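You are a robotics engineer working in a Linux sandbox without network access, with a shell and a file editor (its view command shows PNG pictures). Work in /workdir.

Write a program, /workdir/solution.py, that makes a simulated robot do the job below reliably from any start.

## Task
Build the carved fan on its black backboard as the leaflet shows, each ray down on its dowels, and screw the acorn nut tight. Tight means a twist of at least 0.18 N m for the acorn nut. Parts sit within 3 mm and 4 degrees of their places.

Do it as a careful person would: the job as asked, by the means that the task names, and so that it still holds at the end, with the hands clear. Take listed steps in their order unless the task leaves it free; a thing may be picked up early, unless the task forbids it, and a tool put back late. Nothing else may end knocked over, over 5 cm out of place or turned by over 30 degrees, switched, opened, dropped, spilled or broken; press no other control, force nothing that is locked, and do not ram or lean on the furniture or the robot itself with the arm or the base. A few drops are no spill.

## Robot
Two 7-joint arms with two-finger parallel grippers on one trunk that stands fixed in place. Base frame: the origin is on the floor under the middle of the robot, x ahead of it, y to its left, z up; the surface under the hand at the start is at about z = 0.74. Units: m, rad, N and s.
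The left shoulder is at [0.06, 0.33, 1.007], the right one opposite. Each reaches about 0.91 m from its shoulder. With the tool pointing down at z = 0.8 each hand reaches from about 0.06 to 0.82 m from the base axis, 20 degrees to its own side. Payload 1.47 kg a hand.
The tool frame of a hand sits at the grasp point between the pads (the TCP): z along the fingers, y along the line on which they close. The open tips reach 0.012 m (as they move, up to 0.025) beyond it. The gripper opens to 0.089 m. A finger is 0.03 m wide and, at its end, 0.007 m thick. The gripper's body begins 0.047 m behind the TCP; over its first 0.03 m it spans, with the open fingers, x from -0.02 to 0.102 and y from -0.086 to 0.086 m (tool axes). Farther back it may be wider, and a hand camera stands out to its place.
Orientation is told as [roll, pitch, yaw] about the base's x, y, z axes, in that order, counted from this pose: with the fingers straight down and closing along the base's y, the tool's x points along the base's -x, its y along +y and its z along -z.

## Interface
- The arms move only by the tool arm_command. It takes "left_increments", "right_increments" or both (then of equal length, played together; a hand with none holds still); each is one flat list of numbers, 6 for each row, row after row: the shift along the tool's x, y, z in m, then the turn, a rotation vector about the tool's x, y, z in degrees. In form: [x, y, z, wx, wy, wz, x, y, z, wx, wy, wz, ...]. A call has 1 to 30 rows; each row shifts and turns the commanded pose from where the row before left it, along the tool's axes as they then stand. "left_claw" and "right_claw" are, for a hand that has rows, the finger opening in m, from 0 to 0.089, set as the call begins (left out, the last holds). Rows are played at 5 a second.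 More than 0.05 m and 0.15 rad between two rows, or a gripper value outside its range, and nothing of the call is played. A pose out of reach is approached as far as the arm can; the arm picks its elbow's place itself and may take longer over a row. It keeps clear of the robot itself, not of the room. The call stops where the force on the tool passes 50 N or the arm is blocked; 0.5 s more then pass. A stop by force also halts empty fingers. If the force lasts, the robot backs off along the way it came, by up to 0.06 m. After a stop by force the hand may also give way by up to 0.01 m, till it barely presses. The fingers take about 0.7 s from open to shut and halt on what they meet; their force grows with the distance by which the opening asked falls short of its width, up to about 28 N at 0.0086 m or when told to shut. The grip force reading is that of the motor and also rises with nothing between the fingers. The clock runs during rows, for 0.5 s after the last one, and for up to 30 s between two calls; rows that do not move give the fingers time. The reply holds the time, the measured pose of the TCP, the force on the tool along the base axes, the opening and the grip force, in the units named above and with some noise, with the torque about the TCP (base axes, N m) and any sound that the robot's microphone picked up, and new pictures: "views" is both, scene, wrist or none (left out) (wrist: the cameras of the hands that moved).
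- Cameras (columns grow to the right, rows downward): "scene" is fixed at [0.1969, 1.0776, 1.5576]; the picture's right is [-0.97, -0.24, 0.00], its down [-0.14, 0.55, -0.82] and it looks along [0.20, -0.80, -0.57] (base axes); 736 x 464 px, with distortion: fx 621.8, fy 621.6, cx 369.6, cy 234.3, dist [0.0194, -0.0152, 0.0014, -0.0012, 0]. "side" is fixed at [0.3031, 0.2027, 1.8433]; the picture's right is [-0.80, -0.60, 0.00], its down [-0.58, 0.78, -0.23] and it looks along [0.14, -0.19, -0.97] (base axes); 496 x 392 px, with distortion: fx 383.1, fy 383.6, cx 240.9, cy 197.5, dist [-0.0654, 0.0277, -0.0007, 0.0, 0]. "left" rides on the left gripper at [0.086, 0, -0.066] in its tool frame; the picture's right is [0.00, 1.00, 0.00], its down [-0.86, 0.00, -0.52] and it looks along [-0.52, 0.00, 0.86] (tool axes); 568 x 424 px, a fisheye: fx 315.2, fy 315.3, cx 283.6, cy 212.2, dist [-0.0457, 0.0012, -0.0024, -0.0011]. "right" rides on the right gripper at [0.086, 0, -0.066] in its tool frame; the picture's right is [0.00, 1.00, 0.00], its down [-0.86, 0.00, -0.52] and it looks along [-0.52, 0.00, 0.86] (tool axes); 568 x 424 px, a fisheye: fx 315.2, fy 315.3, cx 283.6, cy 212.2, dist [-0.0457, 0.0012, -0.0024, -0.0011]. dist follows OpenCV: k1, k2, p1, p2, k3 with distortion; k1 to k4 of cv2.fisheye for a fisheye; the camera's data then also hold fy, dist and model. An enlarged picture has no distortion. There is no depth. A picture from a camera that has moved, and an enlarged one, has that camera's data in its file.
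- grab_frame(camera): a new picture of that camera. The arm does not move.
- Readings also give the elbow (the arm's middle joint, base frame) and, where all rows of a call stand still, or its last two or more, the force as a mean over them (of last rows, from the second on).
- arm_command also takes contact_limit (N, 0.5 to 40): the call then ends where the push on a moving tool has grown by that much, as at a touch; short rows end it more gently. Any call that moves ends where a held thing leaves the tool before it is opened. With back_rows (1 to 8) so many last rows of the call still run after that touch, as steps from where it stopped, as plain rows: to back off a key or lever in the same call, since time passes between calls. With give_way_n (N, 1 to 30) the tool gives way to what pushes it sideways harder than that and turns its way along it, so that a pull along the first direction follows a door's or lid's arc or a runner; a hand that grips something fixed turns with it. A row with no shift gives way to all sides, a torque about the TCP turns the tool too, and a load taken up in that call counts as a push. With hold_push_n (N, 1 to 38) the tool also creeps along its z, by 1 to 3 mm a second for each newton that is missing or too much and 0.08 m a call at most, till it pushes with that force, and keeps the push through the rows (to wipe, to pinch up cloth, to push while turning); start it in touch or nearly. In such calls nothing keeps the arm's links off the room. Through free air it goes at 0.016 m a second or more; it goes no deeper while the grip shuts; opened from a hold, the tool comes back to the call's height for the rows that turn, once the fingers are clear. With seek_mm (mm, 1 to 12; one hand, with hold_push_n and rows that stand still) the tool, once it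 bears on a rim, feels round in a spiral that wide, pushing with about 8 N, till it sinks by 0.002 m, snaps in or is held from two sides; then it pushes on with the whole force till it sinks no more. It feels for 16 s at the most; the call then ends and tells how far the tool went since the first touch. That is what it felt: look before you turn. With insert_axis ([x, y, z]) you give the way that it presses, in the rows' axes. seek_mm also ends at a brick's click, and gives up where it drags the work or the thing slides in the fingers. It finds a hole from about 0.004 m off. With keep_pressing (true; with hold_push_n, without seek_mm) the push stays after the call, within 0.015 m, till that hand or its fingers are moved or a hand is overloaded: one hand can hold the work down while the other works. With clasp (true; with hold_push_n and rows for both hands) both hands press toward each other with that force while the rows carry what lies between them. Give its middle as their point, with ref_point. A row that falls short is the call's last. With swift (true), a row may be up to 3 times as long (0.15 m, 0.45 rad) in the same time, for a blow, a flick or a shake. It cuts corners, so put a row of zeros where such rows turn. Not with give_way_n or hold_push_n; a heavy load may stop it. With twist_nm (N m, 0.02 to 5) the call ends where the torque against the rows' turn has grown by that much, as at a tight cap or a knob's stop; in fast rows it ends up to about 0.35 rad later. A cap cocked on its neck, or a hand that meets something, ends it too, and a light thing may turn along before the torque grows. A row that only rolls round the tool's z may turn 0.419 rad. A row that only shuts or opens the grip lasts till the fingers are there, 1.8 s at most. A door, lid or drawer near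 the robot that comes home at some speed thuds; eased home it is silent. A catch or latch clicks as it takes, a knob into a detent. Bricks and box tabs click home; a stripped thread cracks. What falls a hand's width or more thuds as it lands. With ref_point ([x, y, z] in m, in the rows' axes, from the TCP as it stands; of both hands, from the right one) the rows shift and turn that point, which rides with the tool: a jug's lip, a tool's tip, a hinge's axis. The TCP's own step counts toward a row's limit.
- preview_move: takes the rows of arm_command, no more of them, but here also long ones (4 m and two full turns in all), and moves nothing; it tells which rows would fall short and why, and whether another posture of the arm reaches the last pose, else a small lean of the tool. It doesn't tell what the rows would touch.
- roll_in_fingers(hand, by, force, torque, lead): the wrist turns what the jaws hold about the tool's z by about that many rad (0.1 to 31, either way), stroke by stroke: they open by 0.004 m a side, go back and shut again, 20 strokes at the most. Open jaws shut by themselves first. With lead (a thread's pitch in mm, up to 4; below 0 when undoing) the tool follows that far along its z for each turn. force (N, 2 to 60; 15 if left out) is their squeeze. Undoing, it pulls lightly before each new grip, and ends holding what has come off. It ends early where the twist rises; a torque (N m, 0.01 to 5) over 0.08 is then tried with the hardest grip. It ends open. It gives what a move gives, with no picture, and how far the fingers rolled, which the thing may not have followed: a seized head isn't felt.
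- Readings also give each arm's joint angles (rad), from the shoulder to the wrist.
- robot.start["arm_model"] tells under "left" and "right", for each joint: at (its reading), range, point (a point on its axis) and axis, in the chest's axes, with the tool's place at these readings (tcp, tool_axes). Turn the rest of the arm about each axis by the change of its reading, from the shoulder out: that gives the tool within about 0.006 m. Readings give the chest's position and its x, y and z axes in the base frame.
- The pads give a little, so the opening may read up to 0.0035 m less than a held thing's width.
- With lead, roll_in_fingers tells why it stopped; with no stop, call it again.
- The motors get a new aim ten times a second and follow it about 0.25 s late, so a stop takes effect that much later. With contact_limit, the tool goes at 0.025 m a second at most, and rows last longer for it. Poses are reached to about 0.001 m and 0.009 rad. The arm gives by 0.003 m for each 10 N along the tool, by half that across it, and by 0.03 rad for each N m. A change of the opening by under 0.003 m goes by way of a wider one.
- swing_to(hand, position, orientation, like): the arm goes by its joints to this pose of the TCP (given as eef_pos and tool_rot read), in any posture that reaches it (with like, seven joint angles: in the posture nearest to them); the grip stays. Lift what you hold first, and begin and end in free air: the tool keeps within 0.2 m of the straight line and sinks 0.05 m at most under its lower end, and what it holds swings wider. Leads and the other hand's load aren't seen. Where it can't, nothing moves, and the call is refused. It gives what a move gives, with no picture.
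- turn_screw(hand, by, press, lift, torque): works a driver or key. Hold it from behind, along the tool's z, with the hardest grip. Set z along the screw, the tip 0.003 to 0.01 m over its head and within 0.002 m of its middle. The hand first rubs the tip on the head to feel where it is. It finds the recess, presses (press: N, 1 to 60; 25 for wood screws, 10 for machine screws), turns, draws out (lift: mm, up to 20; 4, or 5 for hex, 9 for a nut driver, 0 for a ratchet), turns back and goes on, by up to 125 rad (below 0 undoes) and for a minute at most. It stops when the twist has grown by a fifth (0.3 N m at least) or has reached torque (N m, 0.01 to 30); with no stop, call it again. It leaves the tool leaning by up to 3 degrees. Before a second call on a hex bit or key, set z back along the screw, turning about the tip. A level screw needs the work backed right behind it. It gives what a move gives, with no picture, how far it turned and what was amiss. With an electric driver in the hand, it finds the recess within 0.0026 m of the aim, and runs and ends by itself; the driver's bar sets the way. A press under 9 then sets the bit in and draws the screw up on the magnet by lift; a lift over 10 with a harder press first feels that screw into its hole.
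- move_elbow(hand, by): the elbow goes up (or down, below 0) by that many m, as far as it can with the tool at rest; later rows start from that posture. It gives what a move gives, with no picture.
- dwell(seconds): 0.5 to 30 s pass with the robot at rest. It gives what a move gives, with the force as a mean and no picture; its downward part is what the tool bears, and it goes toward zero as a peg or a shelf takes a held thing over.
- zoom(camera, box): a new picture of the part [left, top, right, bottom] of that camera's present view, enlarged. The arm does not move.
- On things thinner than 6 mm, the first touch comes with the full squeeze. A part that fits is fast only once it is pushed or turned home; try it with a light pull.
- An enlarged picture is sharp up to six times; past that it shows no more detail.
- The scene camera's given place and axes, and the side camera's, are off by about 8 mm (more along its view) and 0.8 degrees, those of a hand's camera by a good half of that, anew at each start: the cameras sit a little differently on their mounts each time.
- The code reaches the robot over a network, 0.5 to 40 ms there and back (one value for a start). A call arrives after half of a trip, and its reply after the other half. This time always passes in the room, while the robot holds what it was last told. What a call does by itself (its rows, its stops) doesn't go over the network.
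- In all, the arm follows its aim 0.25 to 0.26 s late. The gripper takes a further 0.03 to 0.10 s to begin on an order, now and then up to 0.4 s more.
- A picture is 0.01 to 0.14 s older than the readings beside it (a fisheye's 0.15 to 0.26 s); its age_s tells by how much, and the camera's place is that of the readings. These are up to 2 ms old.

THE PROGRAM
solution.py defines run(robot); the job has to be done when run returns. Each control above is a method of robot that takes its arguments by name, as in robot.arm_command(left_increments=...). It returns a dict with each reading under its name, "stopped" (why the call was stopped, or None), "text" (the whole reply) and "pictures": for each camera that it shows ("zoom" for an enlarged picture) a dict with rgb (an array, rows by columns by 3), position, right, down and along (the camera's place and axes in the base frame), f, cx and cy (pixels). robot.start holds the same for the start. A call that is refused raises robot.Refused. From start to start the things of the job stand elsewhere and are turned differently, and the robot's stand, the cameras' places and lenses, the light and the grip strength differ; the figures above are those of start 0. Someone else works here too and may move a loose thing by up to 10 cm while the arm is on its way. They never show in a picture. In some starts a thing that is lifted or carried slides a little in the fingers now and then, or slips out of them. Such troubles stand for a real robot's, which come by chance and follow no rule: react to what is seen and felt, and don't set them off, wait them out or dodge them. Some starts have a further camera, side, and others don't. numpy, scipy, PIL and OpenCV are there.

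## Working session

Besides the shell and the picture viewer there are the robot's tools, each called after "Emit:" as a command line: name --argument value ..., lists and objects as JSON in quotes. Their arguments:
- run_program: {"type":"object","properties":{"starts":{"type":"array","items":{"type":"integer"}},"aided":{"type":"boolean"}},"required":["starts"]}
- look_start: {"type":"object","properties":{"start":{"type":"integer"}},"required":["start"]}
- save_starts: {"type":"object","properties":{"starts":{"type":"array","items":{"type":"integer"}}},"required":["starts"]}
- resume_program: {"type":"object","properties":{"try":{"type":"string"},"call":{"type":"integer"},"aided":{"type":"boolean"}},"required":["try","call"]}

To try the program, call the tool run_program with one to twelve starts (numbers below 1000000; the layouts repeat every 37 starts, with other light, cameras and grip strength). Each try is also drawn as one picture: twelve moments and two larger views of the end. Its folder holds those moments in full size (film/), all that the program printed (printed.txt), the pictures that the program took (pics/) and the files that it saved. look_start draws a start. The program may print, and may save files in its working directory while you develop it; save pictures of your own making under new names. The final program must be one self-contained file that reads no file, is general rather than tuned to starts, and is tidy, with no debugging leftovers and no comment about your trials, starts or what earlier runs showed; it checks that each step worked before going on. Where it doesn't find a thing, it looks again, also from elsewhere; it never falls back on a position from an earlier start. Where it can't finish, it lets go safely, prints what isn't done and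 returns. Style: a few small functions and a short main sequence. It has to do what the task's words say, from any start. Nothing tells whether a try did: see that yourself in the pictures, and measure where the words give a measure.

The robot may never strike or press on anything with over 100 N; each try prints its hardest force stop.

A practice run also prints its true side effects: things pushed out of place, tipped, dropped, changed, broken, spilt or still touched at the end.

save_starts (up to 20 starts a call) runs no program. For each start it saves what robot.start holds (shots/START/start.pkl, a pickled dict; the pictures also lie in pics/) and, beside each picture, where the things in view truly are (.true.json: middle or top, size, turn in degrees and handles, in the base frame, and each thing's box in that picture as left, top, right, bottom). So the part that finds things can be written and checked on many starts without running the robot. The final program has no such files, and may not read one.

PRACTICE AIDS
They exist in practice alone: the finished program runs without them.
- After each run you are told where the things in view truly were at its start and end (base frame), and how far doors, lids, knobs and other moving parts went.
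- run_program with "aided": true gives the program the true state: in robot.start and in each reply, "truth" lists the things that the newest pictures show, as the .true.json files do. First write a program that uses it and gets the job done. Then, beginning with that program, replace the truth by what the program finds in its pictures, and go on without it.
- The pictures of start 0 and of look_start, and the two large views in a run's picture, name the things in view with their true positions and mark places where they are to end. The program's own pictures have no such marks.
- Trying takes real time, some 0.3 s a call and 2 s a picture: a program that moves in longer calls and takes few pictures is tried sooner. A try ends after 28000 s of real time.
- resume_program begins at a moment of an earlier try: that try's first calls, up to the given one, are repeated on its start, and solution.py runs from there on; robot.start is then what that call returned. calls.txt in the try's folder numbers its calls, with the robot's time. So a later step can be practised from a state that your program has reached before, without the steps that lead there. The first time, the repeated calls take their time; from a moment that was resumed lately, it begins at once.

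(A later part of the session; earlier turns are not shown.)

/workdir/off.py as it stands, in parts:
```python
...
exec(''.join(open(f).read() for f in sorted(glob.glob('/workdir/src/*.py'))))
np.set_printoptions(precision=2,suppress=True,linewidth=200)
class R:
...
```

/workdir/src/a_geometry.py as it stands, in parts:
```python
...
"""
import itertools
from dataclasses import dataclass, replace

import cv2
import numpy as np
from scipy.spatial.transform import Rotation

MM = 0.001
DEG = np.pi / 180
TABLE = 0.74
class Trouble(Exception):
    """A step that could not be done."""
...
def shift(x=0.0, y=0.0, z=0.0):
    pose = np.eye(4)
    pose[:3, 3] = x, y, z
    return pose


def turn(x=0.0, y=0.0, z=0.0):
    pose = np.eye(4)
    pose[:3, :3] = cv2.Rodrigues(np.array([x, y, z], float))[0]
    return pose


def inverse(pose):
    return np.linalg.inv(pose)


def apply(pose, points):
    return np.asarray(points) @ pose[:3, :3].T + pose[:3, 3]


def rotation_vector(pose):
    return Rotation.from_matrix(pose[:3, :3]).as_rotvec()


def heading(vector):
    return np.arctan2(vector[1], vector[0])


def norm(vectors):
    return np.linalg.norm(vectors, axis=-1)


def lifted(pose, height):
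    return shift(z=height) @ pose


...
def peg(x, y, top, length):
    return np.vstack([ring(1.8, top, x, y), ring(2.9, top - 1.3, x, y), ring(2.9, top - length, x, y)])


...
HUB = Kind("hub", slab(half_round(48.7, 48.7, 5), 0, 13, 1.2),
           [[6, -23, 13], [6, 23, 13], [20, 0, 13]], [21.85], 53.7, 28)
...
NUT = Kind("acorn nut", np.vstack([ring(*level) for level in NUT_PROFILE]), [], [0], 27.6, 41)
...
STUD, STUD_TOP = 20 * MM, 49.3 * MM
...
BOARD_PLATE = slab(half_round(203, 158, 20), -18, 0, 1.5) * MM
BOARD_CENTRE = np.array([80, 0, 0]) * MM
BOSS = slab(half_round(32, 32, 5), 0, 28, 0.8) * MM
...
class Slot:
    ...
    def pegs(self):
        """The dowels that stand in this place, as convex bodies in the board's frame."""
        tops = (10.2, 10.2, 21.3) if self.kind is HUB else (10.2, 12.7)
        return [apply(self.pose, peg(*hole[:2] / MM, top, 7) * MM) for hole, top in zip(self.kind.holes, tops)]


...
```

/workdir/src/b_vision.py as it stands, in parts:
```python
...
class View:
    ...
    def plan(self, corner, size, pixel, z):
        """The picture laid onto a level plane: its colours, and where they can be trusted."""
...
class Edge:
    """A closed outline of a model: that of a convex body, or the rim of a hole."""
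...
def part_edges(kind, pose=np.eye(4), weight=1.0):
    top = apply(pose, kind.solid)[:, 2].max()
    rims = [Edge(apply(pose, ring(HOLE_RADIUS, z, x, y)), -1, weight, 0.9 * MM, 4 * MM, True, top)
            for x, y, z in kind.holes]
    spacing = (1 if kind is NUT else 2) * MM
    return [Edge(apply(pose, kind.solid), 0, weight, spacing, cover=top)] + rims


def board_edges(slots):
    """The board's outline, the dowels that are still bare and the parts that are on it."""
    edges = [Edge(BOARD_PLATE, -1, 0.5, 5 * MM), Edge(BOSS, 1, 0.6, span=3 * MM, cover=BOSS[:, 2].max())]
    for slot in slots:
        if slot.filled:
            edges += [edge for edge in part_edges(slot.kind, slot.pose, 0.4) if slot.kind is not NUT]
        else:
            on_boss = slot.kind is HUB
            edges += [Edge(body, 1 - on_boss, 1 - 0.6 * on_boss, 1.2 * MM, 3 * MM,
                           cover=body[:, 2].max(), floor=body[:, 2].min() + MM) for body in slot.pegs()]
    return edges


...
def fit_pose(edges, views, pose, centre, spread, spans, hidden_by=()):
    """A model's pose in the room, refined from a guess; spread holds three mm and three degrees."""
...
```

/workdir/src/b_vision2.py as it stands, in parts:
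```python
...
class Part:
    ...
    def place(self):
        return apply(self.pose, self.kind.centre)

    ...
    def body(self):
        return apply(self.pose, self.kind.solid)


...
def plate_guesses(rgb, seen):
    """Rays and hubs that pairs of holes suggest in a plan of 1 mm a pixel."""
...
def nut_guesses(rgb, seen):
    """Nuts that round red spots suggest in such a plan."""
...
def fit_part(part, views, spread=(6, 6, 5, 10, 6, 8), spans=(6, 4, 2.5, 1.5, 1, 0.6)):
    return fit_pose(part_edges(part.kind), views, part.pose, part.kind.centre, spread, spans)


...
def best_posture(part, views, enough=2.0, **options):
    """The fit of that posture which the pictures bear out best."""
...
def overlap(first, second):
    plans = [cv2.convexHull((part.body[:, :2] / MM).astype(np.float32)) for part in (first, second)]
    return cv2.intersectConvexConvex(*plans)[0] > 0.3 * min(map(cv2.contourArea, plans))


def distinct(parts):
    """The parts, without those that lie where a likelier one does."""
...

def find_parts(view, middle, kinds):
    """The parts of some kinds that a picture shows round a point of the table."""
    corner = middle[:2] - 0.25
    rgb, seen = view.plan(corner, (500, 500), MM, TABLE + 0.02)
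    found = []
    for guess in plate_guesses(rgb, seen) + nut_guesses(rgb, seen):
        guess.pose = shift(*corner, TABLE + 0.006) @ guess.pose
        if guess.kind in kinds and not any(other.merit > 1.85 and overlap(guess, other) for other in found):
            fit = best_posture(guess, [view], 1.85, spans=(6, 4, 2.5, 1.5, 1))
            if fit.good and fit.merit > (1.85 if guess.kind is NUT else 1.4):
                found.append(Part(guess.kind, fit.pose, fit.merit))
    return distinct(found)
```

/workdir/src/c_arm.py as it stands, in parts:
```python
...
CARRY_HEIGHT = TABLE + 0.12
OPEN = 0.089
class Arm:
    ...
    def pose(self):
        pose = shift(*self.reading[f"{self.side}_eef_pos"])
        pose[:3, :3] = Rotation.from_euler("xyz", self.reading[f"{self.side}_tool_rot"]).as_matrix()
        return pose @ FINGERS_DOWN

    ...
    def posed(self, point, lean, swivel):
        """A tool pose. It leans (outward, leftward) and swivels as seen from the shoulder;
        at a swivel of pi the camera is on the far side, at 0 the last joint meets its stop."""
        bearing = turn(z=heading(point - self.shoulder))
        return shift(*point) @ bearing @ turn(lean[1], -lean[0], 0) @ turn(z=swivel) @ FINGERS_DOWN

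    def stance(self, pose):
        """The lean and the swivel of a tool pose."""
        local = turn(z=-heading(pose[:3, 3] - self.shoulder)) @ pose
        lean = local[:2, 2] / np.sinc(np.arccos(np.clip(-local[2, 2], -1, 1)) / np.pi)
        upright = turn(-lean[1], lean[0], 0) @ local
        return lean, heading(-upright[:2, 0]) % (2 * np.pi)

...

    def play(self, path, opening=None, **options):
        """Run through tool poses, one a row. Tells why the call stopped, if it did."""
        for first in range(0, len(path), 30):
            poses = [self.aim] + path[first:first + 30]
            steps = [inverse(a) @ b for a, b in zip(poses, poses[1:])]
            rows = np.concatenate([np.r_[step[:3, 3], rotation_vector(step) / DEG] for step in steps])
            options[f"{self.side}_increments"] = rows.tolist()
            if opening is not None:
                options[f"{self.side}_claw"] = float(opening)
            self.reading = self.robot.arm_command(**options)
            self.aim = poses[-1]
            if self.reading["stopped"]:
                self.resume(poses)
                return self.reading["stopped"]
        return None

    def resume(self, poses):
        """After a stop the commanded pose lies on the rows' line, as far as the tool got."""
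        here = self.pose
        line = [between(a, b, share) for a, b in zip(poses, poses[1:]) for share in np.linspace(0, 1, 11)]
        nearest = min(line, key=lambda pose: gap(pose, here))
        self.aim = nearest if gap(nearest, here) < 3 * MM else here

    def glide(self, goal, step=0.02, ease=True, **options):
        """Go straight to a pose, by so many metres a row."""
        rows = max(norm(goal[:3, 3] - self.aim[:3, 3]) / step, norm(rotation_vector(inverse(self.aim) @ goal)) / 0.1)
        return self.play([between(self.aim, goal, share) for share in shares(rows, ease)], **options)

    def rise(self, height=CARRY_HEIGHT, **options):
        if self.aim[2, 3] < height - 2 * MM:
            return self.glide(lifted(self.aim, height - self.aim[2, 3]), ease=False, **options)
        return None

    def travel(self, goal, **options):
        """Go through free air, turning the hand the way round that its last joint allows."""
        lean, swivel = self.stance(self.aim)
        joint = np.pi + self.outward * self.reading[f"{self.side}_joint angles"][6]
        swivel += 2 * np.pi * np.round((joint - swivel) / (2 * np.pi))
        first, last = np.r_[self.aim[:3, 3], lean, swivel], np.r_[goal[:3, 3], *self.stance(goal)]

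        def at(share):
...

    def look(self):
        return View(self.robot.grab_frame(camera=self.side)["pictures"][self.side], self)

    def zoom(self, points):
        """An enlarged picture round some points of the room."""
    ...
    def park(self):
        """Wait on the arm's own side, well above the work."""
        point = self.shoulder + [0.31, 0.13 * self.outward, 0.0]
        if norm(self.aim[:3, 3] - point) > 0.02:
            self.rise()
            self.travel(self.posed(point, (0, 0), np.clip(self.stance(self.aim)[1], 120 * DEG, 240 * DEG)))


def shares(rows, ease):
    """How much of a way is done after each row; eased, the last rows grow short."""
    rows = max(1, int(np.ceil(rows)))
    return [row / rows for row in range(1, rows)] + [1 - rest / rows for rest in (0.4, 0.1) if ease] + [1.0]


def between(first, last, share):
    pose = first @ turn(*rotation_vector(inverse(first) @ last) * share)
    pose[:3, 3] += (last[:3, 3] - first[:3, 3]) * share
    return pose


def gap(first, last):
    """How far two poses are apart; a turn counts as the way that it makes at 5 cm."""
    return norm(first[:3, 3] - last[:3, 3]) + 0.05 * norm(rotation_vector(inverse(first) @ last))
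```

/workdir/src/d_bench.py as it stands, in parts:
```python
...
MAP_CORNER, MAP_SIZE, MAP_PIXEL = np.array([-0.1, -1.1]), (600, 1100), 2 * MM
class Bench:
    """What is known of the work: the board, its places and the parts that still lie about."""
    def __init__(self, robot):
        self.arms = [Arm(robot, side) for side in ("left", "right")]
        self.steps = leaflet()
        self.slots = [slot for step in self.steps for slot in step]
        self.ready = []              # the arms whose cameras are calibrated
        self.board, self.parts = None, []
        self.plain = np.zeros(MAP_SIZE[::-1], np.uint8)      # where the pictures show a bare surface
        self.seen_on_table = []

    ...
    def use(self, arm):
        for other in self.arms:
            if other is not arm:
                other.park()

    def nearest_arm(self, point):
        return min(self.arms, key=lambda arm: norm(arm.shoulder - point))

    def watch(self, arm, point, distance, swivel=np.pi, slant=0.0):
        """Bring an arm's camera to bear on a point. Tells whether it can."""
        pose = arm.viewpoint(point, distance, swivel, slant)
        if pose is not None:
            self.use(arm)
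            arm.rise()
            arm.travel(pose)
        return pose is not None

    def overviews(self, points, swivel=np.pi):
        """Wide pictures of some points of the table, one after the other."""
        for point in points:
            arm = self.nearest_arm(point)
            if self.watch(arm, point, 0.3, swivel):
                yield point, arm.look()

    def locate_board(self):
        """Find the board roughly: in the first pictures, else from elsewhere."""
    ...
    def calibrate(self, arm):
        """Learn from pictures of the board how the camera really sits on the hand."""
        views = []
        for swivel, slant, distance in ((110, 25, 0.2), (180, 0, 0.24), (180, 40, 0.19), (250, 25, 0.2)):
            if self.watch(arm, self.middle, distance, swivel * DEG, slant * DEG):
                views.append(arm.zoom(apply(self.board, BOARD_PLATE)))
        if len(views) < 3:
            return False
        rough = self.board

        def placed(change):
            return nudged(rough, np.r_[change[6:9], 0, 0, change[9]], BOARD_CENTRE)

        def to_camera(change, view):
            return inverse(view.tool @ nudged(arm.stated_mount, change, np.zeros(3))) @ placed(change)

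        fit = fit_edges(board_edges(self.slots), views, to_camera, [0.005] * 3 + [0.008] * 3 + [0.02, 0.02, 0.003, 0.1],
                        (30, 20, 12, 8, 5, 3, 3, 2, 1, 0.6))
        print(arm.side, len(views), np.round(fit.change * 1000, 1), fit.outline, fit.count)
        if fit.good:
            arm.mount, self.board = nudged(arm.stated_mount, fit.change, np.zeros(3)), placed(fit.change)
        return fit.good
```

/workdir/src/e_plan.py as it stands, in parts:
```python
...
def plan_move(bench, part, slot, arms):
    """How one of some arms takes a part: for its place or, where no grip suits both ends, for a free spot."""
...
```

```bash
cd /workdir; . env.sh
python - <<'E'
s=open('src/c_arm.py').read()
i=s.index('    def play'); j=s.index('    def look')
s=s[:i]+'''    def play(self, path, opening=None, **options):
        """Run through tool poses, one a row. Tells why the call stopped, if it did."""
        for first in range(0, len(path), 30):
            poses = [self.aim] + path[first:first + 30]
            steps = [inverse(a) @ b for a, b in zip(poses, poses[1:])]
            rows = np.concatenate([np.r_[step[:3, 3], rotation_vector(step) / DEG] for step in steps])
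            options[f"{self.side}_increments"] = rows.tolist()
            if opening is not None:
                options[f"{self.side}_claw"] = float(opening)
            self.reading = self.robot.arm_command(**options)
            self.aim = self.pose if self.reading["stopped"] else poses[-1]
            if self.reading["stopped"]:
                return self.reading["stopped"]
        return None

    def glide(self, goals, step, **options):
        """Go in straight lines from where the tool really is, by so many metres a row."""
        self.aim = self.pose
        ends = [self.aim, *goals]
        return self.play([pose for a, b in zip(ends, ends[1:]) for pose in line(a, b, step, b is goals[-1])], **options)

    def rise(self):
        self.play(line(self.aim, raised(self.aim), 0.02) if self.aim[2, 3] < CARRY_HEIGHT - MM else [])

    def travel(self, goal, **options):
        """Go up, across and down, turning the hand the way round that its last joint allows."""
        lean, swivel = self.stance(self.aim)
        joint = np.pi + self.outward * self.reading[f"{self.side}_joint angles"][6]
        swivel += 2 * np.pi * np.round((joint - swivel) / (2 * np.pi))
        first = np.r_[raised(self.aim)[:3, 3], lean, swivel]
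        last = np.r_[raised(goal)[:3, 3], *self.stance(goal)]

        def at(share):
            state = first + share * (last - first)
            return self.posed(state[:3], state[3:5], state[5])

        probes = [at(share) for share in np.linspace(0, 1, 21)]
        rows = 20 * max(norm(rotation_vector(inverse(a) @ b)) for a, b in zip(probes, probes[1:])) / 0.14
        rows = max(rows, norm(last[:3] - first[:3]) / 0.045)
        path = line(self.aim, at(0), 0.02) + [at(share) for share in shares(rows, True)]
        stopped = self.play(path + line(at(1), goal, 0.015, True), **options)
        if not stopped and gap(self.pose, goal) > 8 * MM:
            log("short of", self.side, goal[:3, 3], self.pose[:3, 3], gap(self.pose, goal), self.reading[f"{self.side}_joint angles"])  #D
            self.aim = self.pose
            return "the arm fell short"
        return stopped

    def squeeze(self, opening):
        self.play([self.aim], opening)

    def holds(self, kind):
        return abs(self.opening - kind.width) < 4 * MM

'''+s[j:]
s=s.replace('''            self.rise()
            self.travel(self.posed(point''','''            self.travel(self.posed(point''')
i=s.index('def between')
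s=s[:i]+'''def line(first, last, step, ease=False):
    """The poses on the straight way between two, at most so many metres apart."""
    way, rotation = last[:3, 3] - first[:3, 3], rotation_vector(inverse(first) @ last)
    rows = max(norm(way) / step, norm(rotation) / min(0.14, 10 * step))
    return [shift(*way * share) @ first @ turn(*rotation * share) for share in shares(rows, ease) if rows > 1e-3]


def raised(pose):
    return lifted(pose, max(CARRY_HEIGHT - pose[2, 3], 0))


'''+s[s.index('def gap'):]
s=s.replace('''    return [row / rows for row in range(1, rows)] + [1 - rest / rows for rest in (0.4, 0.1) if ease] + [1.0]''','''    return [row / rows for row in range(1, rows)] + [1 - rest / rows for rest in (0.4, 0.1) if ease] + [1.0]''')
open('src/c_arm.py','w').write(s)

s=open('src/a_geometry.py').read()
s=s.replace('''        tops = (10.2, 10.2, 21.3) if self.kind is HUB else (10.2, 12.7)
''','''        if self.kind is NUT:
            return [peg(STUD / MM, 0, STUD_TOP / MM, 7) * MM]
        tops = (10.2, 10.2) if self.kind is HUB else (10.2, 12.7)
''')
open('src/a_geometry.py','w').write(s)

s=open('src/b_vision.py').read()
s=s.replace('''            on_boss = slot.kind is HUB
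            edges += [Edge(body, 1 - on_boss, 1 - 0.6 * on_boss, 1.2 * MM, 3 * MM,''','''            on_boss = slot.kind in (HUB, NUT)
            edges += [Edge(body, 1 - on_boss, 1 - 0.4 * on_boss, 1.2 * MM, 3 * MM,''')
open('src/b_vision.py','w').write(s)

s=open('src/b_vision2.py').read()
i=s.index('def find_parts')
s=s[:i]+'''def find_parts(view, middle, kinds, expected=()):
    """The parts of some kinds that a picture shows round a point of the table."""
    corner = middle[:2] - 0.25
    rgb, seen = view.plan(corner, (500, 500), MM, TABLE + 0.02)
    guesses = [Part(guess.kind, shift(*corner, TABLE + 0.006) @ guess.pose)
               for guess in plate_guesses(rgb, seen) + nut_guesses(rgb, seen) if guess.kind in kinds]
    found = []
    for guess in [*expected, *guesses]:
        if not any(other.merit > 1.85 and overlap(guess, other) for other in found):
            fit = best_posture(guess, [view], 1.85, spans=(6, 4, 2.5, 1.5, 1))
            if fit.good and fit.merit > (1.85 if guess.kind is NUT else 1.4):
                found.append(Part(guess.kind, fit.pose, fit.merit))
    return distinct(found)


'''
open('src/b_vision2.py','w').write(s)

s=open('src/d_bench.py').read()
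s=s.replace('''            self.use(arm)
            arm.rise()
            arm.travel(pose)
''','''            self.use(arm)
            arm.travel(pose, opening=OPEN)
''')
s=s.replace('''        return min(self.arms, key=lambda arm: norm(arm.shoulder - point))''','''        return min(self.ready or self.arms, key=lambda arm: norm(arm.shoulder - point))''')
s=s.replace('''        print(arm.side, len(views), np.round(fit.change * 1000, 1), fit.outline, fit.count)
''','''        log("calibrated", arm.side, len(views), fit.change * 1000, fit.outline, fit.count)  #D
''')
s=s.rstrip()+'''

    def note(self, view, middle):
        """Bring the list of loose parts up to date from a picture of the table round a point."""
        watched = [part for part in self.parts if norm(part.place[:2] - middle[:2]) < 0.02]
        placed = [Part(slot.kind, self.board @ slot.pose) for slot in self.slots if slot.filled]
        found = find_parts(view, middle, [slot.kind for slot in self.slots if not slot.filled], watched)
        found = [part for part in found
                 if not any(overlap(part, other) and norm(part.place - other.place) < 0.015 for other in placed)]
        self.parts = distinct(found + [part for part in self.parts if part not in watched])
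        self.seen_on_table += [part.body for part in found if part.merit > 1.8]
        rgb, seen = view.plan(MAP_CORNER, MAP_SIZE, MAP_PIXEL, TABLE)
        colours = cv2.GaussianBlur(np.log(rgb + 20), None, 1.0)
        near = cv2.circle(np.zeros_like(self.plain), np.int32((middle[:2] - MAP_CORNER) / MAP_PIXEL), 120, 1, -1)
        seen = cv2.erode(seen & near, np.ones((7, 7))) > 0
        self.plain[seen] = (cv2.morphologyEx(colours, cv2.MORPH_GRADIENT, np.ones((3, 3))).max(2) < 0.13)[seen]

    def missing(self):
        """The kinds of which fewer parts are known than are still needed."""
        needed = Counter(slot.kind for slot in self.slots if not slot.filled)
        return list(needed - Counter(part.kind for part in self.parts))

    def lookouts(self, depths, sides):
        frame = shift(*self.middle[:2], TABLE) @ turn(z=heading(self.middle))
        return [apply(frame, [depth, side, 0]) for side in sides for depth in depths]

    def survey(self):
        """Find the board, calibrate each camera on it and look over the table on that arm's side."""
        self.locate_board()
        for arm in sorted(self.arms, key=lambda arm: norm(arm.shoulder - self.middle)):
            if norm(arm.shoulder - self.middle) < 0.9 and self.calibrate(arm):
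                self.ready.append(arm)
        if not self.ready:
            raise Trouble("the backboard could not be made out closely")
        self.seen_on_table.append(apply(self.board, BOARD_PLATE))
        side = self.ready[-1].outward
        points = self.lookouts((0.1, -0.1), [side * 0.45, side * 0.22])
        points += self.lookouts([-0.12], [0]) + self.lookouts((-0.1, 0.1), [-side * 0.22, -side * 0.45])
        for point, view in self.overviews(points):
            self.note(view, point)

    def search(self, kind, near):
        """Look for a part of some kind, first near a point and then farther off and from other sides."""
        points = [np.r_[near[:2], TABLE]] + self.lookouts((-0.25, -0.08, 0.09, 0.24), np.arange(-3, 4) * 0.21)
        points.sort(key=lambda point: norm(point - near))
        for swivel in (180, 120, 240):
            for point, view in self.overviews(points, swivel * DEG):
                self.note(view, point)
                if any(part.kind is kind for part in self.parts):
                    return
        raise Trouble(f"no {kind.name} was found")


'''
open('src/d_bench.py','w').write(s)
s=open('src/a_geometry.py').read()
s=s.replace("import itertools\n","import itertools\nfrom collections import Counter\n").replace("from scipy.spatial.transform","from scipy.optimize import linear_sum_assignment\nfrom scipy.spatial.transform")
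open('src/a_geometry.py','w').write(s)
E
cat > src/f_act.py <<'E'
# ---------------------------------------------------------------- taking and placing

def choose(bench, slot):
    """The part for a place and the move that takes it, with a thought for the twin place."""
    parts = sorted((part for part in bench.parts if part.kind is slot.kind), key=lambda part: -part.merit)
    twins = [other for other in bench.slots if other.kind is slot.kind and not other.filled and other is not slot]
    parts, slots = parts[:len(twins) + 1], [slot, *twins][:len(parts)]
    moves = [[plan_move(bench, part, place, bench.ready) for part in parts] for place in slots]
    best = linear_sum_assignment([[move.cost if move else 99 for move in row] for row in moves])[1][0]
    if moves[0][best] is None:
        raise Trouble(f"the {slot.kind.name} lies where the hands cannot take it")
    return parts[best], moves[0][best]


def take(bench, slot, attempt):
    """Look closely at a part and grip it. Returns the move that was made, or None."""
    part, move = choose(bench, slot)
    arm, kind, bench.last_seen = move.arm, slot.kind, part.place
    log("take", kind.name, slot.angle, arm.side, part.place * 1000, "cost %.1f" % move.cost, "STAGE" * (move.drop is not None))  #D
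    bench.watch(arm, part.place, 0.2, arm.stance(move.pick)[1], attempt % 3 * 15 * DEG)
    above = arm.look()
    bench.note(above, part.place)
    part = next((other for other in bench.parts if other.kind is kind and overlap(other, part)), None)
    move = part and plan_move(bench, part, slot, [arm])
    if not move or arm.travel(lifted(move.pick, 0.05), opening=move.opening + 0.02):
        log("  not there / no move", part is None)  #D
        return None
    fit = best_posture(part, [above, arm.zoom(part.body)], 1.9)
    log("  fit %.2f %.2f" % (fit.outline, fit.holes), apply(fit.pose, kind.centre) * 1000, "tilt %.0f" % (np.arccos(fit.pose[2, 2]) / DEG))  #D
    if fit.merit < 1.5:
        return None
    part.pose = fit.pose
    if kind is NUT and part.pose[2, 2] > np.cos(13 * DEG):
        part.pose = shift(*part.place - NUT.centre)
    move = plan_move(bench, part, slot, [arm])
    if not move or not reach_down(arm, move):
        return None
    arm.squeeze(0)
    log("  grip %.1f" % (arm.opening * 1000), "pitch %.0f" % (np.arcsin(inverse(move.held)[2, 0]) / DEG), "flip" * int(move.held[0, 0] < -0.1), "cost %.1f open %.0f" % (move.cost, move.opening * 1000), "STAGE" * (move.drop is not None))  #D
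    if not arm.holds(kind):
        arm.squeeze(move.opening)
        return None
    bench.parts.remove(part)
    return move


def reach_down(arm, move):
    """Lower the open fingers round a part, gently. Tells whether they got deep enough."""
    over = lifted(move.pick, 0.025)
    if gap(arm.aim, lifted(move.pick, 0.05)) > 0.025 and arm.travel(lifted(move.pick, 0.05)):
        return False
    arm.glide([over], 0.015, opening=move.opening)
    touched = arm.glide([lifted(move.pick, 0.012), move.pick], 0.004, contact_limit=5)
    height = arm.pose[2, 3] - move.pick[2, 3]
    log("  down", (arm.pose[:3, 3] - move.pick[:3, 3]) * 1000, "touched" * bool(touched))  #D
    if touched and height < 6 * MM:
        arm.play([lifted(arm.aim, 1.5 * MM)])
    return height < 6 * MM


def let_go(arm):
    arm.squeeze(min(arm.opening + RELEASE, OPEN))


def put_down(bench, arm, kind, held, drop):
    """Lay the held part on the table, to be taken anew."""
    if not arm.travel(lifted(drop, 0.03)) or arm.holds(kind):
        arm.glide([lifted(drop, -0.01)], 0.003, contact_limit=3)
    part = Part(kind, arm.pose @ held, 2.0)
    log("  put down", part.place * 1000, arm.opening)  #D
    arm.squeeze(kind.width + 0.016)
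    bench.parts.append(part)


def fit_board(bench, view, hidden_by=(), spans=(6, 4, 3, 2, 1, 0.6)):
    return fit_pose(board_edges(bench.slots), [view], bench.board, BOARD_CENTRE, (4, 4, 2, 0.2, 0.2, 2), spans, hidden_by)


def hover_pose(bench, slot, held):
    """The tool's pose that holds a part over its place, clear of all that stands on the board."""
    goal = bench.board @ slot.pose @ inverse(held)
    return lifted(goal, STUD_TOP - slot.kind.level + (0.02 if slot.kind is NUT else 0.008))


def sight(bench, arm, slot, held):
    """Measure the held part and the board in one picture. Returns the part's pose in the hand, or None."""
    kind = slot.kind
    view = arm.zoom(np.vstack([apply(arm.pose @ held, kind.solid), apply(bench.board @ slot.pose, kind.solid),
                               apply(bench.board, BOSS)]))
    middle = np.array([0, 0, 0.018])
    fits = [fit_pose(part_edges(kind, held), [view], arm.pose, middle, (5, 1.5, 3, 1.5, 6, 4), spans)
            for spans in ((4, 2.5, 1.5, 1, 0.6), (12, 8, 5, 4, 2.5, 1.5, 1, 0.6))]
    part = max(fits, key=lambda fit: fit.merit)
    board = fit_board(bench, view, [apply(part.pose @ held, kind.solid)])
    log("  sight part %.2f %.2f" % (part.outline, part.holes), part.change * ([1000] * 3 + [1 / DEG] * 3), "board %.2f %d" % (board.outline, board.count), board.change * ([1000] * 3 + [1 / DEG] * 3))  #D
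    if not (part.good and board.good):
        return None
    bench.board = board.pose
    return inverse(arm.pose) @ part.pose @ held


def aim_error(arm, goal, points):
    """How far some points that ride with the tool are, sideways, from where a tool pose has them."""
    return norm((apply(arm.pose, points) - apply(goal, points))[:, :2]).max()


def line_up(bench, arm, slot, held, goal):
    """Bring the holes exactly over their dowels' tips. Tells whether the way there was free."""
    tips = STUD_TOP if slot.kind in (HUB, NUT) else max(body[:, 2].max() for body in slot.pegs())
    over = lifted(goal, tips - slot.kind.level + 3 * MM)
    holes = apply(held, slot.kind.holes if len(slot.kind.holes) else np.zeros((1, 3)))
    if arm.glide([lifted(goal, arm.pose[2, 3] - goal[2, 3]), over], 0.004, contact_limit=4):
        return False
    for _ in range(4):
        log("   aim %.2f" % (1000 * aim_error(arm, over, holes)), (arm.pose[:3, 3] - over[:3, 3]) * 1000, rotation_vector(arm.pose @ inverse(over)) / DEG)  #D
        if aim_error(arm, over, holes) < 0.5 * MM:
            break
        arm.glide([over], 0.001)
    return True


def seat(bench, arm, slot, held):
    """Set the held part onto its dowels. Tells whether it went down; if not, it is still held or lost."""
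    for attempt in range(5):
        arm.travel(hover_pose(bench, slot, held)) if attempt == 0 else arm.glide([hover_pose(bench, slot, held)], 0.01)
        if not arm.holds(slot.kind):
            return False
        measured = sight(bench, arm, slot, held)
        if measured is None:
            continue
        held = measured
        goal = bench.board @ slot.pose @ inverse(held)
        if not line_up(bench, arm, slot, held, goal):
            log("  blocked over", (arm.pose[:3, 3] - goal[:3, 3]) * 1000)  #D
            continue
        arm.play(line(arm.aim, lifted(arm.aim, goal[2, 3] - arm.pose[2, 3] - 2 * MM), 0.002), contact_limit=5)
        height = arm.pose[2, 3] - goal[2, 3]
        log("  inserted", (arm.pose[:3, 3] - goal[:3, 3]) * 1000, rotation_vector(arm.pose @ inverse(goal)) / DEG, arm.reading[f"{arm.side}_wrist_force"], arm.reading[f"{arm.side}_wrist_torque"])  #D
        if height < 2 * MM or slot.kind is NUT:
            return True
    return False


def inspect(bench, arm, slot):
    """Where the part that was just let go lies, in its place's frame; None if it isn't there."""
    arm.glide([lifted(arm.aim, 0.055)], 0.015)
    part = Part(slot.kind, bench.board @ slot.pose)
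    view = arm.zoom(np.vstack([part.body, apply(bench.board, BOSS)]))
    fit = fit_part(part, [view], (2, 2, 4, 3, 3, 2), (4, 2.5, 1.5, 1, 0.6))
    board = fit_board(bench, view, [apply(fit.pose, slot.kind.solid)])
    off = inverse(board.pose @ slot.pose) @ fit.pose
    log("  inspect %.2f %.2f board %.2f" % (fit.outline, fit.holes, board.outline), (apply(off, slot.kind.holes) - slot.kind.holes).ravel() * 1000, rotation_vector(off) / DEG)  #D
    if not (fit.good and board.good):
        return None
    bench.board = board.pose
    return off


def fill(bench, slot):
    """Fetch a part and set it into its place, as often as it takes."""
    for attempt in range(8):
        if not any(part.kind is slot.kind for part in bench.parts):
            bench.search(slot.kind, bench.last_seen)
        move = take(bench, slot, attempt)
        if move is None:
            continue
        arm = move.arm
        if move.drop is not None:
            put_down(bench, arm, slot.kind, move.held, move.drop)
        elif not seat(bench, arm, slot, move.held):
            raise Trouble("seat failed")
        elif slot.kind is NUT:
            raise Trouble("nut is on the stud")
        else:
            let_go(arm)
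            inspect(bench, arm, slot)
            slot.filled = True
            return
    raise Trouble(f"the {slot.kind.name} could not be set in its place")


def run(robot):
    bench = Bench(robot)
    BENCH.append(bench)  #D
    try:
        bench.survey()
        log("survey: missing", [kind.name for kind in bench.missing()], len(bench.parts))  #D
        for slot in bench.slots:
            fill(bench, slot)
    except Trouble as trouble:
        print(f"Not done: {trouble}.")
E
sed -i 's/        self.seen_on_table = \[\]/        self.seen_on_table = []\n        self.last_seen = None        # the place of the part in work/' src/d_bench.py
sed -i 's/        self.seen_on_table.append(apply(self.board, BOARD_PLATE))/&\n        self.last_seen = self.middle/' src/d_bench.py
cat > dbg.py <<'E'


# ---- development wrapper
import pickle as _pickle, time as _time, traceback as _tb
np.set_printoptions(precision=1,suppress=True,linewidth=220)
BENCH=[]; _LOG=[]
def log(*a):
    _LOG.append('#%d '%(len(REC.calls)-1)+' '.join('%.3f'%x if isinstance(x,float) else str(x) for x in a))
class _Rec:
    def __init__(s, robot):
        s._r=robot; s.start=robot.start; s.Refused=robot.Refused; s.calls=[('start',{},s._slim(robot.start))]; s.states={}
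    def _slim(s,r):
        d=dict(r)
        if d.get('pictures'):
            d['pictures']={c:dict(p,rgb=cv2.imencode('.png',p['rgb'])[1]) if c not in('scene','side') else {k:v for k,v in p.items() if k!='rgb'} for c,p in d['pictures'].items()}
        return d
    def __getattr__(s,n):
        def f(**k):
            if BENCH and BENCH[0].board is not None:
                b=BENCH[0]; s.states[len(s.calls)]=dict(board=b.board.copy(),filled=[x.filled for x in b.slots],parts=[(p.kind.name,p.pose.copy(),p.merit) for p in b.parts],mounts=[a.mount for a in b.arms],stated=[a.stated_mount for a in b.arms],ready=[a.side for a in b.ready])
            try: r=getattr(s._r,n)(**k)
            except s.Refused as e:
                s.calls.append((n,k,{'refused':str(e)})); log('REFUSED',n,e); raise
            s.calls.append((n,k,s._slim(r)))
            if n not in('zoom','grab_frame','arm_command'): log(' *',n,k,r.get('stopped'),{a:b for a,b in r.items() if not a.startswith(('left','right','chest','text','pictures','truth','stopped'))})
            elif r.get('stopped') and 'by as much as was asked' not in r['stopped']: log(' * STOP',r['stopped'])
            for a in r:
                if 'sound' in a or 'heard' in a or 'micro' in a: log(' * SOUND',a,r[a])
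            return r
        return f
_run=run
def run(robot):
    global REC
    REC=_Rec(robot); t0=_time.time(); c0=_time.process_time()
    try: _run(REC)
    except Exception: print(_tb.format_exc()[-900:]); log(_tb.format_exc())
    finally:
        _pickle.dump(REC.calls,open('calls.pkl','wb')); _pickle.dump(REC.states,open('states.pkl','wb'))
        if BENCH: _pickle.dump(([a.mount for a in BENCH[0].arms],BENCH[0].board,BENCH[0].plain,BENCH[0].seen_on_table),open('cal.pkl','wb'))
        open('log.txt','w').write('\n'.join(_LOG)+'\n'); print('real %.0f cpu %.0f'%(_time.time()-t0,_time.process_time()-c0))
E
cat > mk.sh <<'E'
#!/bin/bash
# ./mk.sh [dbg [extra files]]
cd /workdir
if [ "$1" = dbg ]; then shift; cat src/*.py "$@" dbg.py > solution.py; else cat src/*.py | grep -v '#D$' > solution.py; fi
python -m py_compile solution.py && wc -l solution.py
E
sed -i 's/^np.set_printoptions(precision=2/def log(*a): print(*a)\nBENCH=[]\n&/' off.py
./mk.sh dbg; python -m pyflakes solution.py 2>&1 | head
```

```text
1226 solution.py
python3.13: No module named pyflakes
```

Emit:
run_program --starts '[8,0,9]'

```text
start 8: the program ran to its end; ended at 150 s after 74 calls; force stops 0; side effects: under ray is still touched; picture: runs/008_start8/film.png
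truly, at the start (base frame, m): half-round backboard middle [0.61, -0.02, 0.774], turned -90.0 degrees; shortest walnut ray middle [0.633, 0.177, 0.756], turned 0.0 degrees; short walnut ray middle [0.64, 0.299, 0.756], turned 0.0 degrees; long walnut ray middle [0.487, 0.238, 0.756], turned 0.0 degrees; longest walnut ray middle [0.494, 0.36, 0.756], turned 0.0 degrees; long walnut ray middle [0.487, 0.299, 0.756], turned 0.0 degrees; short walnut ray middle [0.444, 0.136, 0.754], turned 95.0 degrees; shortest walnut ray middle [0.633, 0.238, 0.756], turned 0.0 degrees; short lime ray middle [0.643, -0.29, 0.756], turned 13.0 degrees; middle cherry ray middle [0.429, -0.032, 0.747], turned 122.0 degrees; long lime ray middle [0.478, -0.403, 0.756], turned 0.0 degrees; long lime ray middle [0.478, -0.341, 0.756], turned 0.0 degrees; middle cherry ray middle [0.471, -0.279, 0.756], turned 0.0 degrees; short lime ray middle [0.604, -0.217, 0.756], turned 0.0 degrees; half-round hub middle [0.555, -0.527, 0.746], turned -40.0 degrees; acorn nut middle [0.629, -0.372, 0.765], turned 89.0 degrees
truly, at the end (base frame, m): half-round backboard middle [0.61, -0.02, 0.774], turned -90.0 degrees; shortest walnut ray middle [0.538, 0.072, 0.776], turned 78.0 degrees; short walnut ray middle [0.64, 0.299, 0.756], turned 0.0 degrees; long walnut ray middle [0.487, 0.238, 0.756], turned 0.0 degrees; longest walnut ray middle [0.494, 0.36, 0.756], turned 0.0 degrees; long walnut ray middle [0.487, 0.299, 0.756], turned 0.0 degrees; short walnut ray middle [0.444, 0.136, 0.754], turned 95.0 degrees; shortest walnut ray middle [0.633, 0.238, 0.756], turned 0.0 degrees; short lime ray middle [0.643, -0.29, 0.756], turned 13.0 degrees; middle cherry ray middle [0.429, -0.032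, 0.747], turned 122.0 degrees; long lime ray middle [0.478, -0.403, 0.756], turned 0.0 degrees; long lime ray middle [0.478, -0.341, 0.756], turned 0.0 degrees; middle cherry ray middle [0.471, -0.279, 0.756], turned 0.0 degrees; short lime ray middle [0.604, -0.217, 0.756], turned 0.0 degrees; half-round hub middle [0.555, -0.527, 0.746], turned -40.0 degrees; acorn nut middle [0.629, -0.372, 0.765], turned 89.0 degrees
Not done: seat failed.
real 275 cpu 33

start 0: the program ran to its end; ended at 143 s after 74 calls; force stops 0; side effects: under ray is still touched; picture: runs/008_start0/film.png
truly, at the start (base frame, m): half-round backboard middle [0.559, 0.03, 0.774], turned -90.0 degrees; shortest walnut ray middle [0.583, 0.227, 0.756], turned 0.0 degrees; short walnut ray middle [0.686, 0.304, 0.751], turned 99.0 degrees; long walnut ray middle [0.437, 0.288, 0.756], turned 0.0 degrees; longest walnut ray middle [0.444, 0.41, 0.756], turned 0.0 degrees; long walnut ray middle [0.437, 0.349, 0.756], turned 0.0 degrees; short walnut ray middle [0.384, 0.089, 0.747], turned -122.0 degrees; shortest walnut ray middle [0.582, 0.317, 0.756], turned 23.0 degrees; short lime ray middle [0.719, -0.313, 0.747], turned 158.0 degrees; middle cherry ray middle [0.365, -0.118, 0.753], turned -42.0 degrees; long lime ray middle [0.536, -0.469, 0.747], turned 25.0 degrees; long lime ray middle [0.384, -0.379, 0.756], turned -65.0 degrees; middle cherry ray middle [0.478, -0.317, 0.756], turned -101.0 degrees; short lime ray middle [0.604, -0.214, 0.756], turned -23.0 degrees; half-round hub middle [0.598, -0.322, 0.755], turned -90.0 degrees; acorn nut middle [0.473, -0.155, 0.765], turned -179.0 degrees
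truly, at the end (base frame, m): half-round backboard middle [0.559, 0.03, 0.774], turned -90.0 degrees; shortest walnut ray middle [0.491, -0.058, 0.821], turned -78.0 degrees; short walnut ray middle [0.686, 0.304, 0.751], turned 99.0 degrees; long walnut ray middle [0.437, 0.288, 0.756], turned 0.0 degrees; longest walnut ray middle [0.444, 0.41, 0.756], turned 0.0 degrees; long walnut ray middle [0.437, 0.349, 0.756], turned 0.0 degrees; short walnut ray middle [0.384, 0.089, 0.747], turned -122.0 degrees; shortest walnut ray middle [0.488, 0.122, 0.767], turned 78.0 degrees; short lime ray middle [0.719, -0.313, 0.747], turned 158.0 degrees; middle cherry ray middle [0.365, -0.118, 0.753], turned -42.0 degrees; long lime ray middle [0.536, -0.469, 0.747], turned 25.0 degrees; long lime ray middle [0.384, -0.379, 0.756], turned -65.0 degrees; middle cherry ray middle [0.478, -0.317, 0.756], turned -101.0 degrees; short lime ray middle [0.604, -0.214, 0.756], turned -23.0 degrees; half-round hub middle [0.598, -0.322, 0.755], turned -90.0 degrees; acorn nut middle [0.473, -0.155, 0.765], turned -179.0 degrees
Not done: seat failed.
real 270 cpu 35

start 9: the program ran to its end; ended at 123 s after 53 calls; force stops 0; side effects: none; picture: runs/008_start9/film.png
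truly, at the start (base frame, m): half-round backboard middle [0.71, -0.07, 0.774], turned -90.0 degrees; shortest walnut ray middle [0.733, 0.127, 0.756], turned 0.0 degrees; short walnut ray middle [0.758, 0.283, 0.756], turned -83.0 degrees; long walnut ray middle [0.49, 0.149, 0.747], turned -84.0 degrees; longest walnut ray middle [0.576, 0.296, 0.756], turned 3.0 degrees; long walnut ray middle [0.587, 0.249, 0.756], turned 0.0 degrees; short walnut ray middle [0.552, 0.059, 0.752], turned 98.0 degrees; shortest walnut ray middle [0.733, 0.188, 0.756], turned 0.0 degrees; short lime ray middle [0.696, -0.337, 0.756], turned 1.0 degrees; middle cherry ray middle [0.563, -0.276, 0.756], turned 1.0 degrees; long lime ray middle [0.57, -0.494, 0.756], turned 132.0 degrees; long lime ray middle [0.571, -0.4, 0.756], turned 1.0 degrees; middle cherry ray middle [0.563, -0.338, 0.756], turned 1.0 degrees; short lime ray middle [0.535, -0.099, 0.747], turned -54.0 degrees; half-round hub middle [0.749, -0.425, 0.755], turned 7.0 degrees; acorn nut middle [0.832, -0.326, 0.756], turned 51.0 degrees
truly, at the end (base frame, m): half-round backboard middle [0.71, -0.07, 0.774], turned -90.0 degrees; shortest walnut ray middle [0.733, 0.127, 0.756], turned 0.0 degrees; short walnut ray middle [0.758, 0.29, 0.756], turned -83.0 degrees; long walnut ray middle [0.49, 0.149, 0.747], turned -84.0 degrees; longest walnut ray middle [0.576, 0.296, 0.756], turned 3.0 degrees; long walnut ray middle [0.587, 0.249, 0.756], turned 0.0 degrees; short walnut ray middle [0.552, 0.059, 0.752], turned 98.0 degrees; shortest walnut ray middle [0.749, 0.177, 0.756], turned -4.0 degrees; short lime ray middle [0.696, -0.337, 0.756], turned 1.0 degrees; middle cherry ray middle [0.563,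 -0.276, 0.756], turned 1.0 degrees; long lime ray middle [0.57, -0.494, 0.756], turned 132.0 degrees; long lime ray middle [0.571, -0.4, 0.756], turned 1.0 degrees; middle cherry ray middle [0.563, -0.338, 0.756], turned 1.0 degrees; short lime ray middle [0.535, -0.099, 0.747], turned -54.0 degrees; half-round hub middle [0.749, -0.425, 0.755], turned 7.0 degrees; acorn nut middle [0.832, -0.326, 0.756], turned 51.0 degrees
Not done: seat failed.
real 218 cpu 42
```

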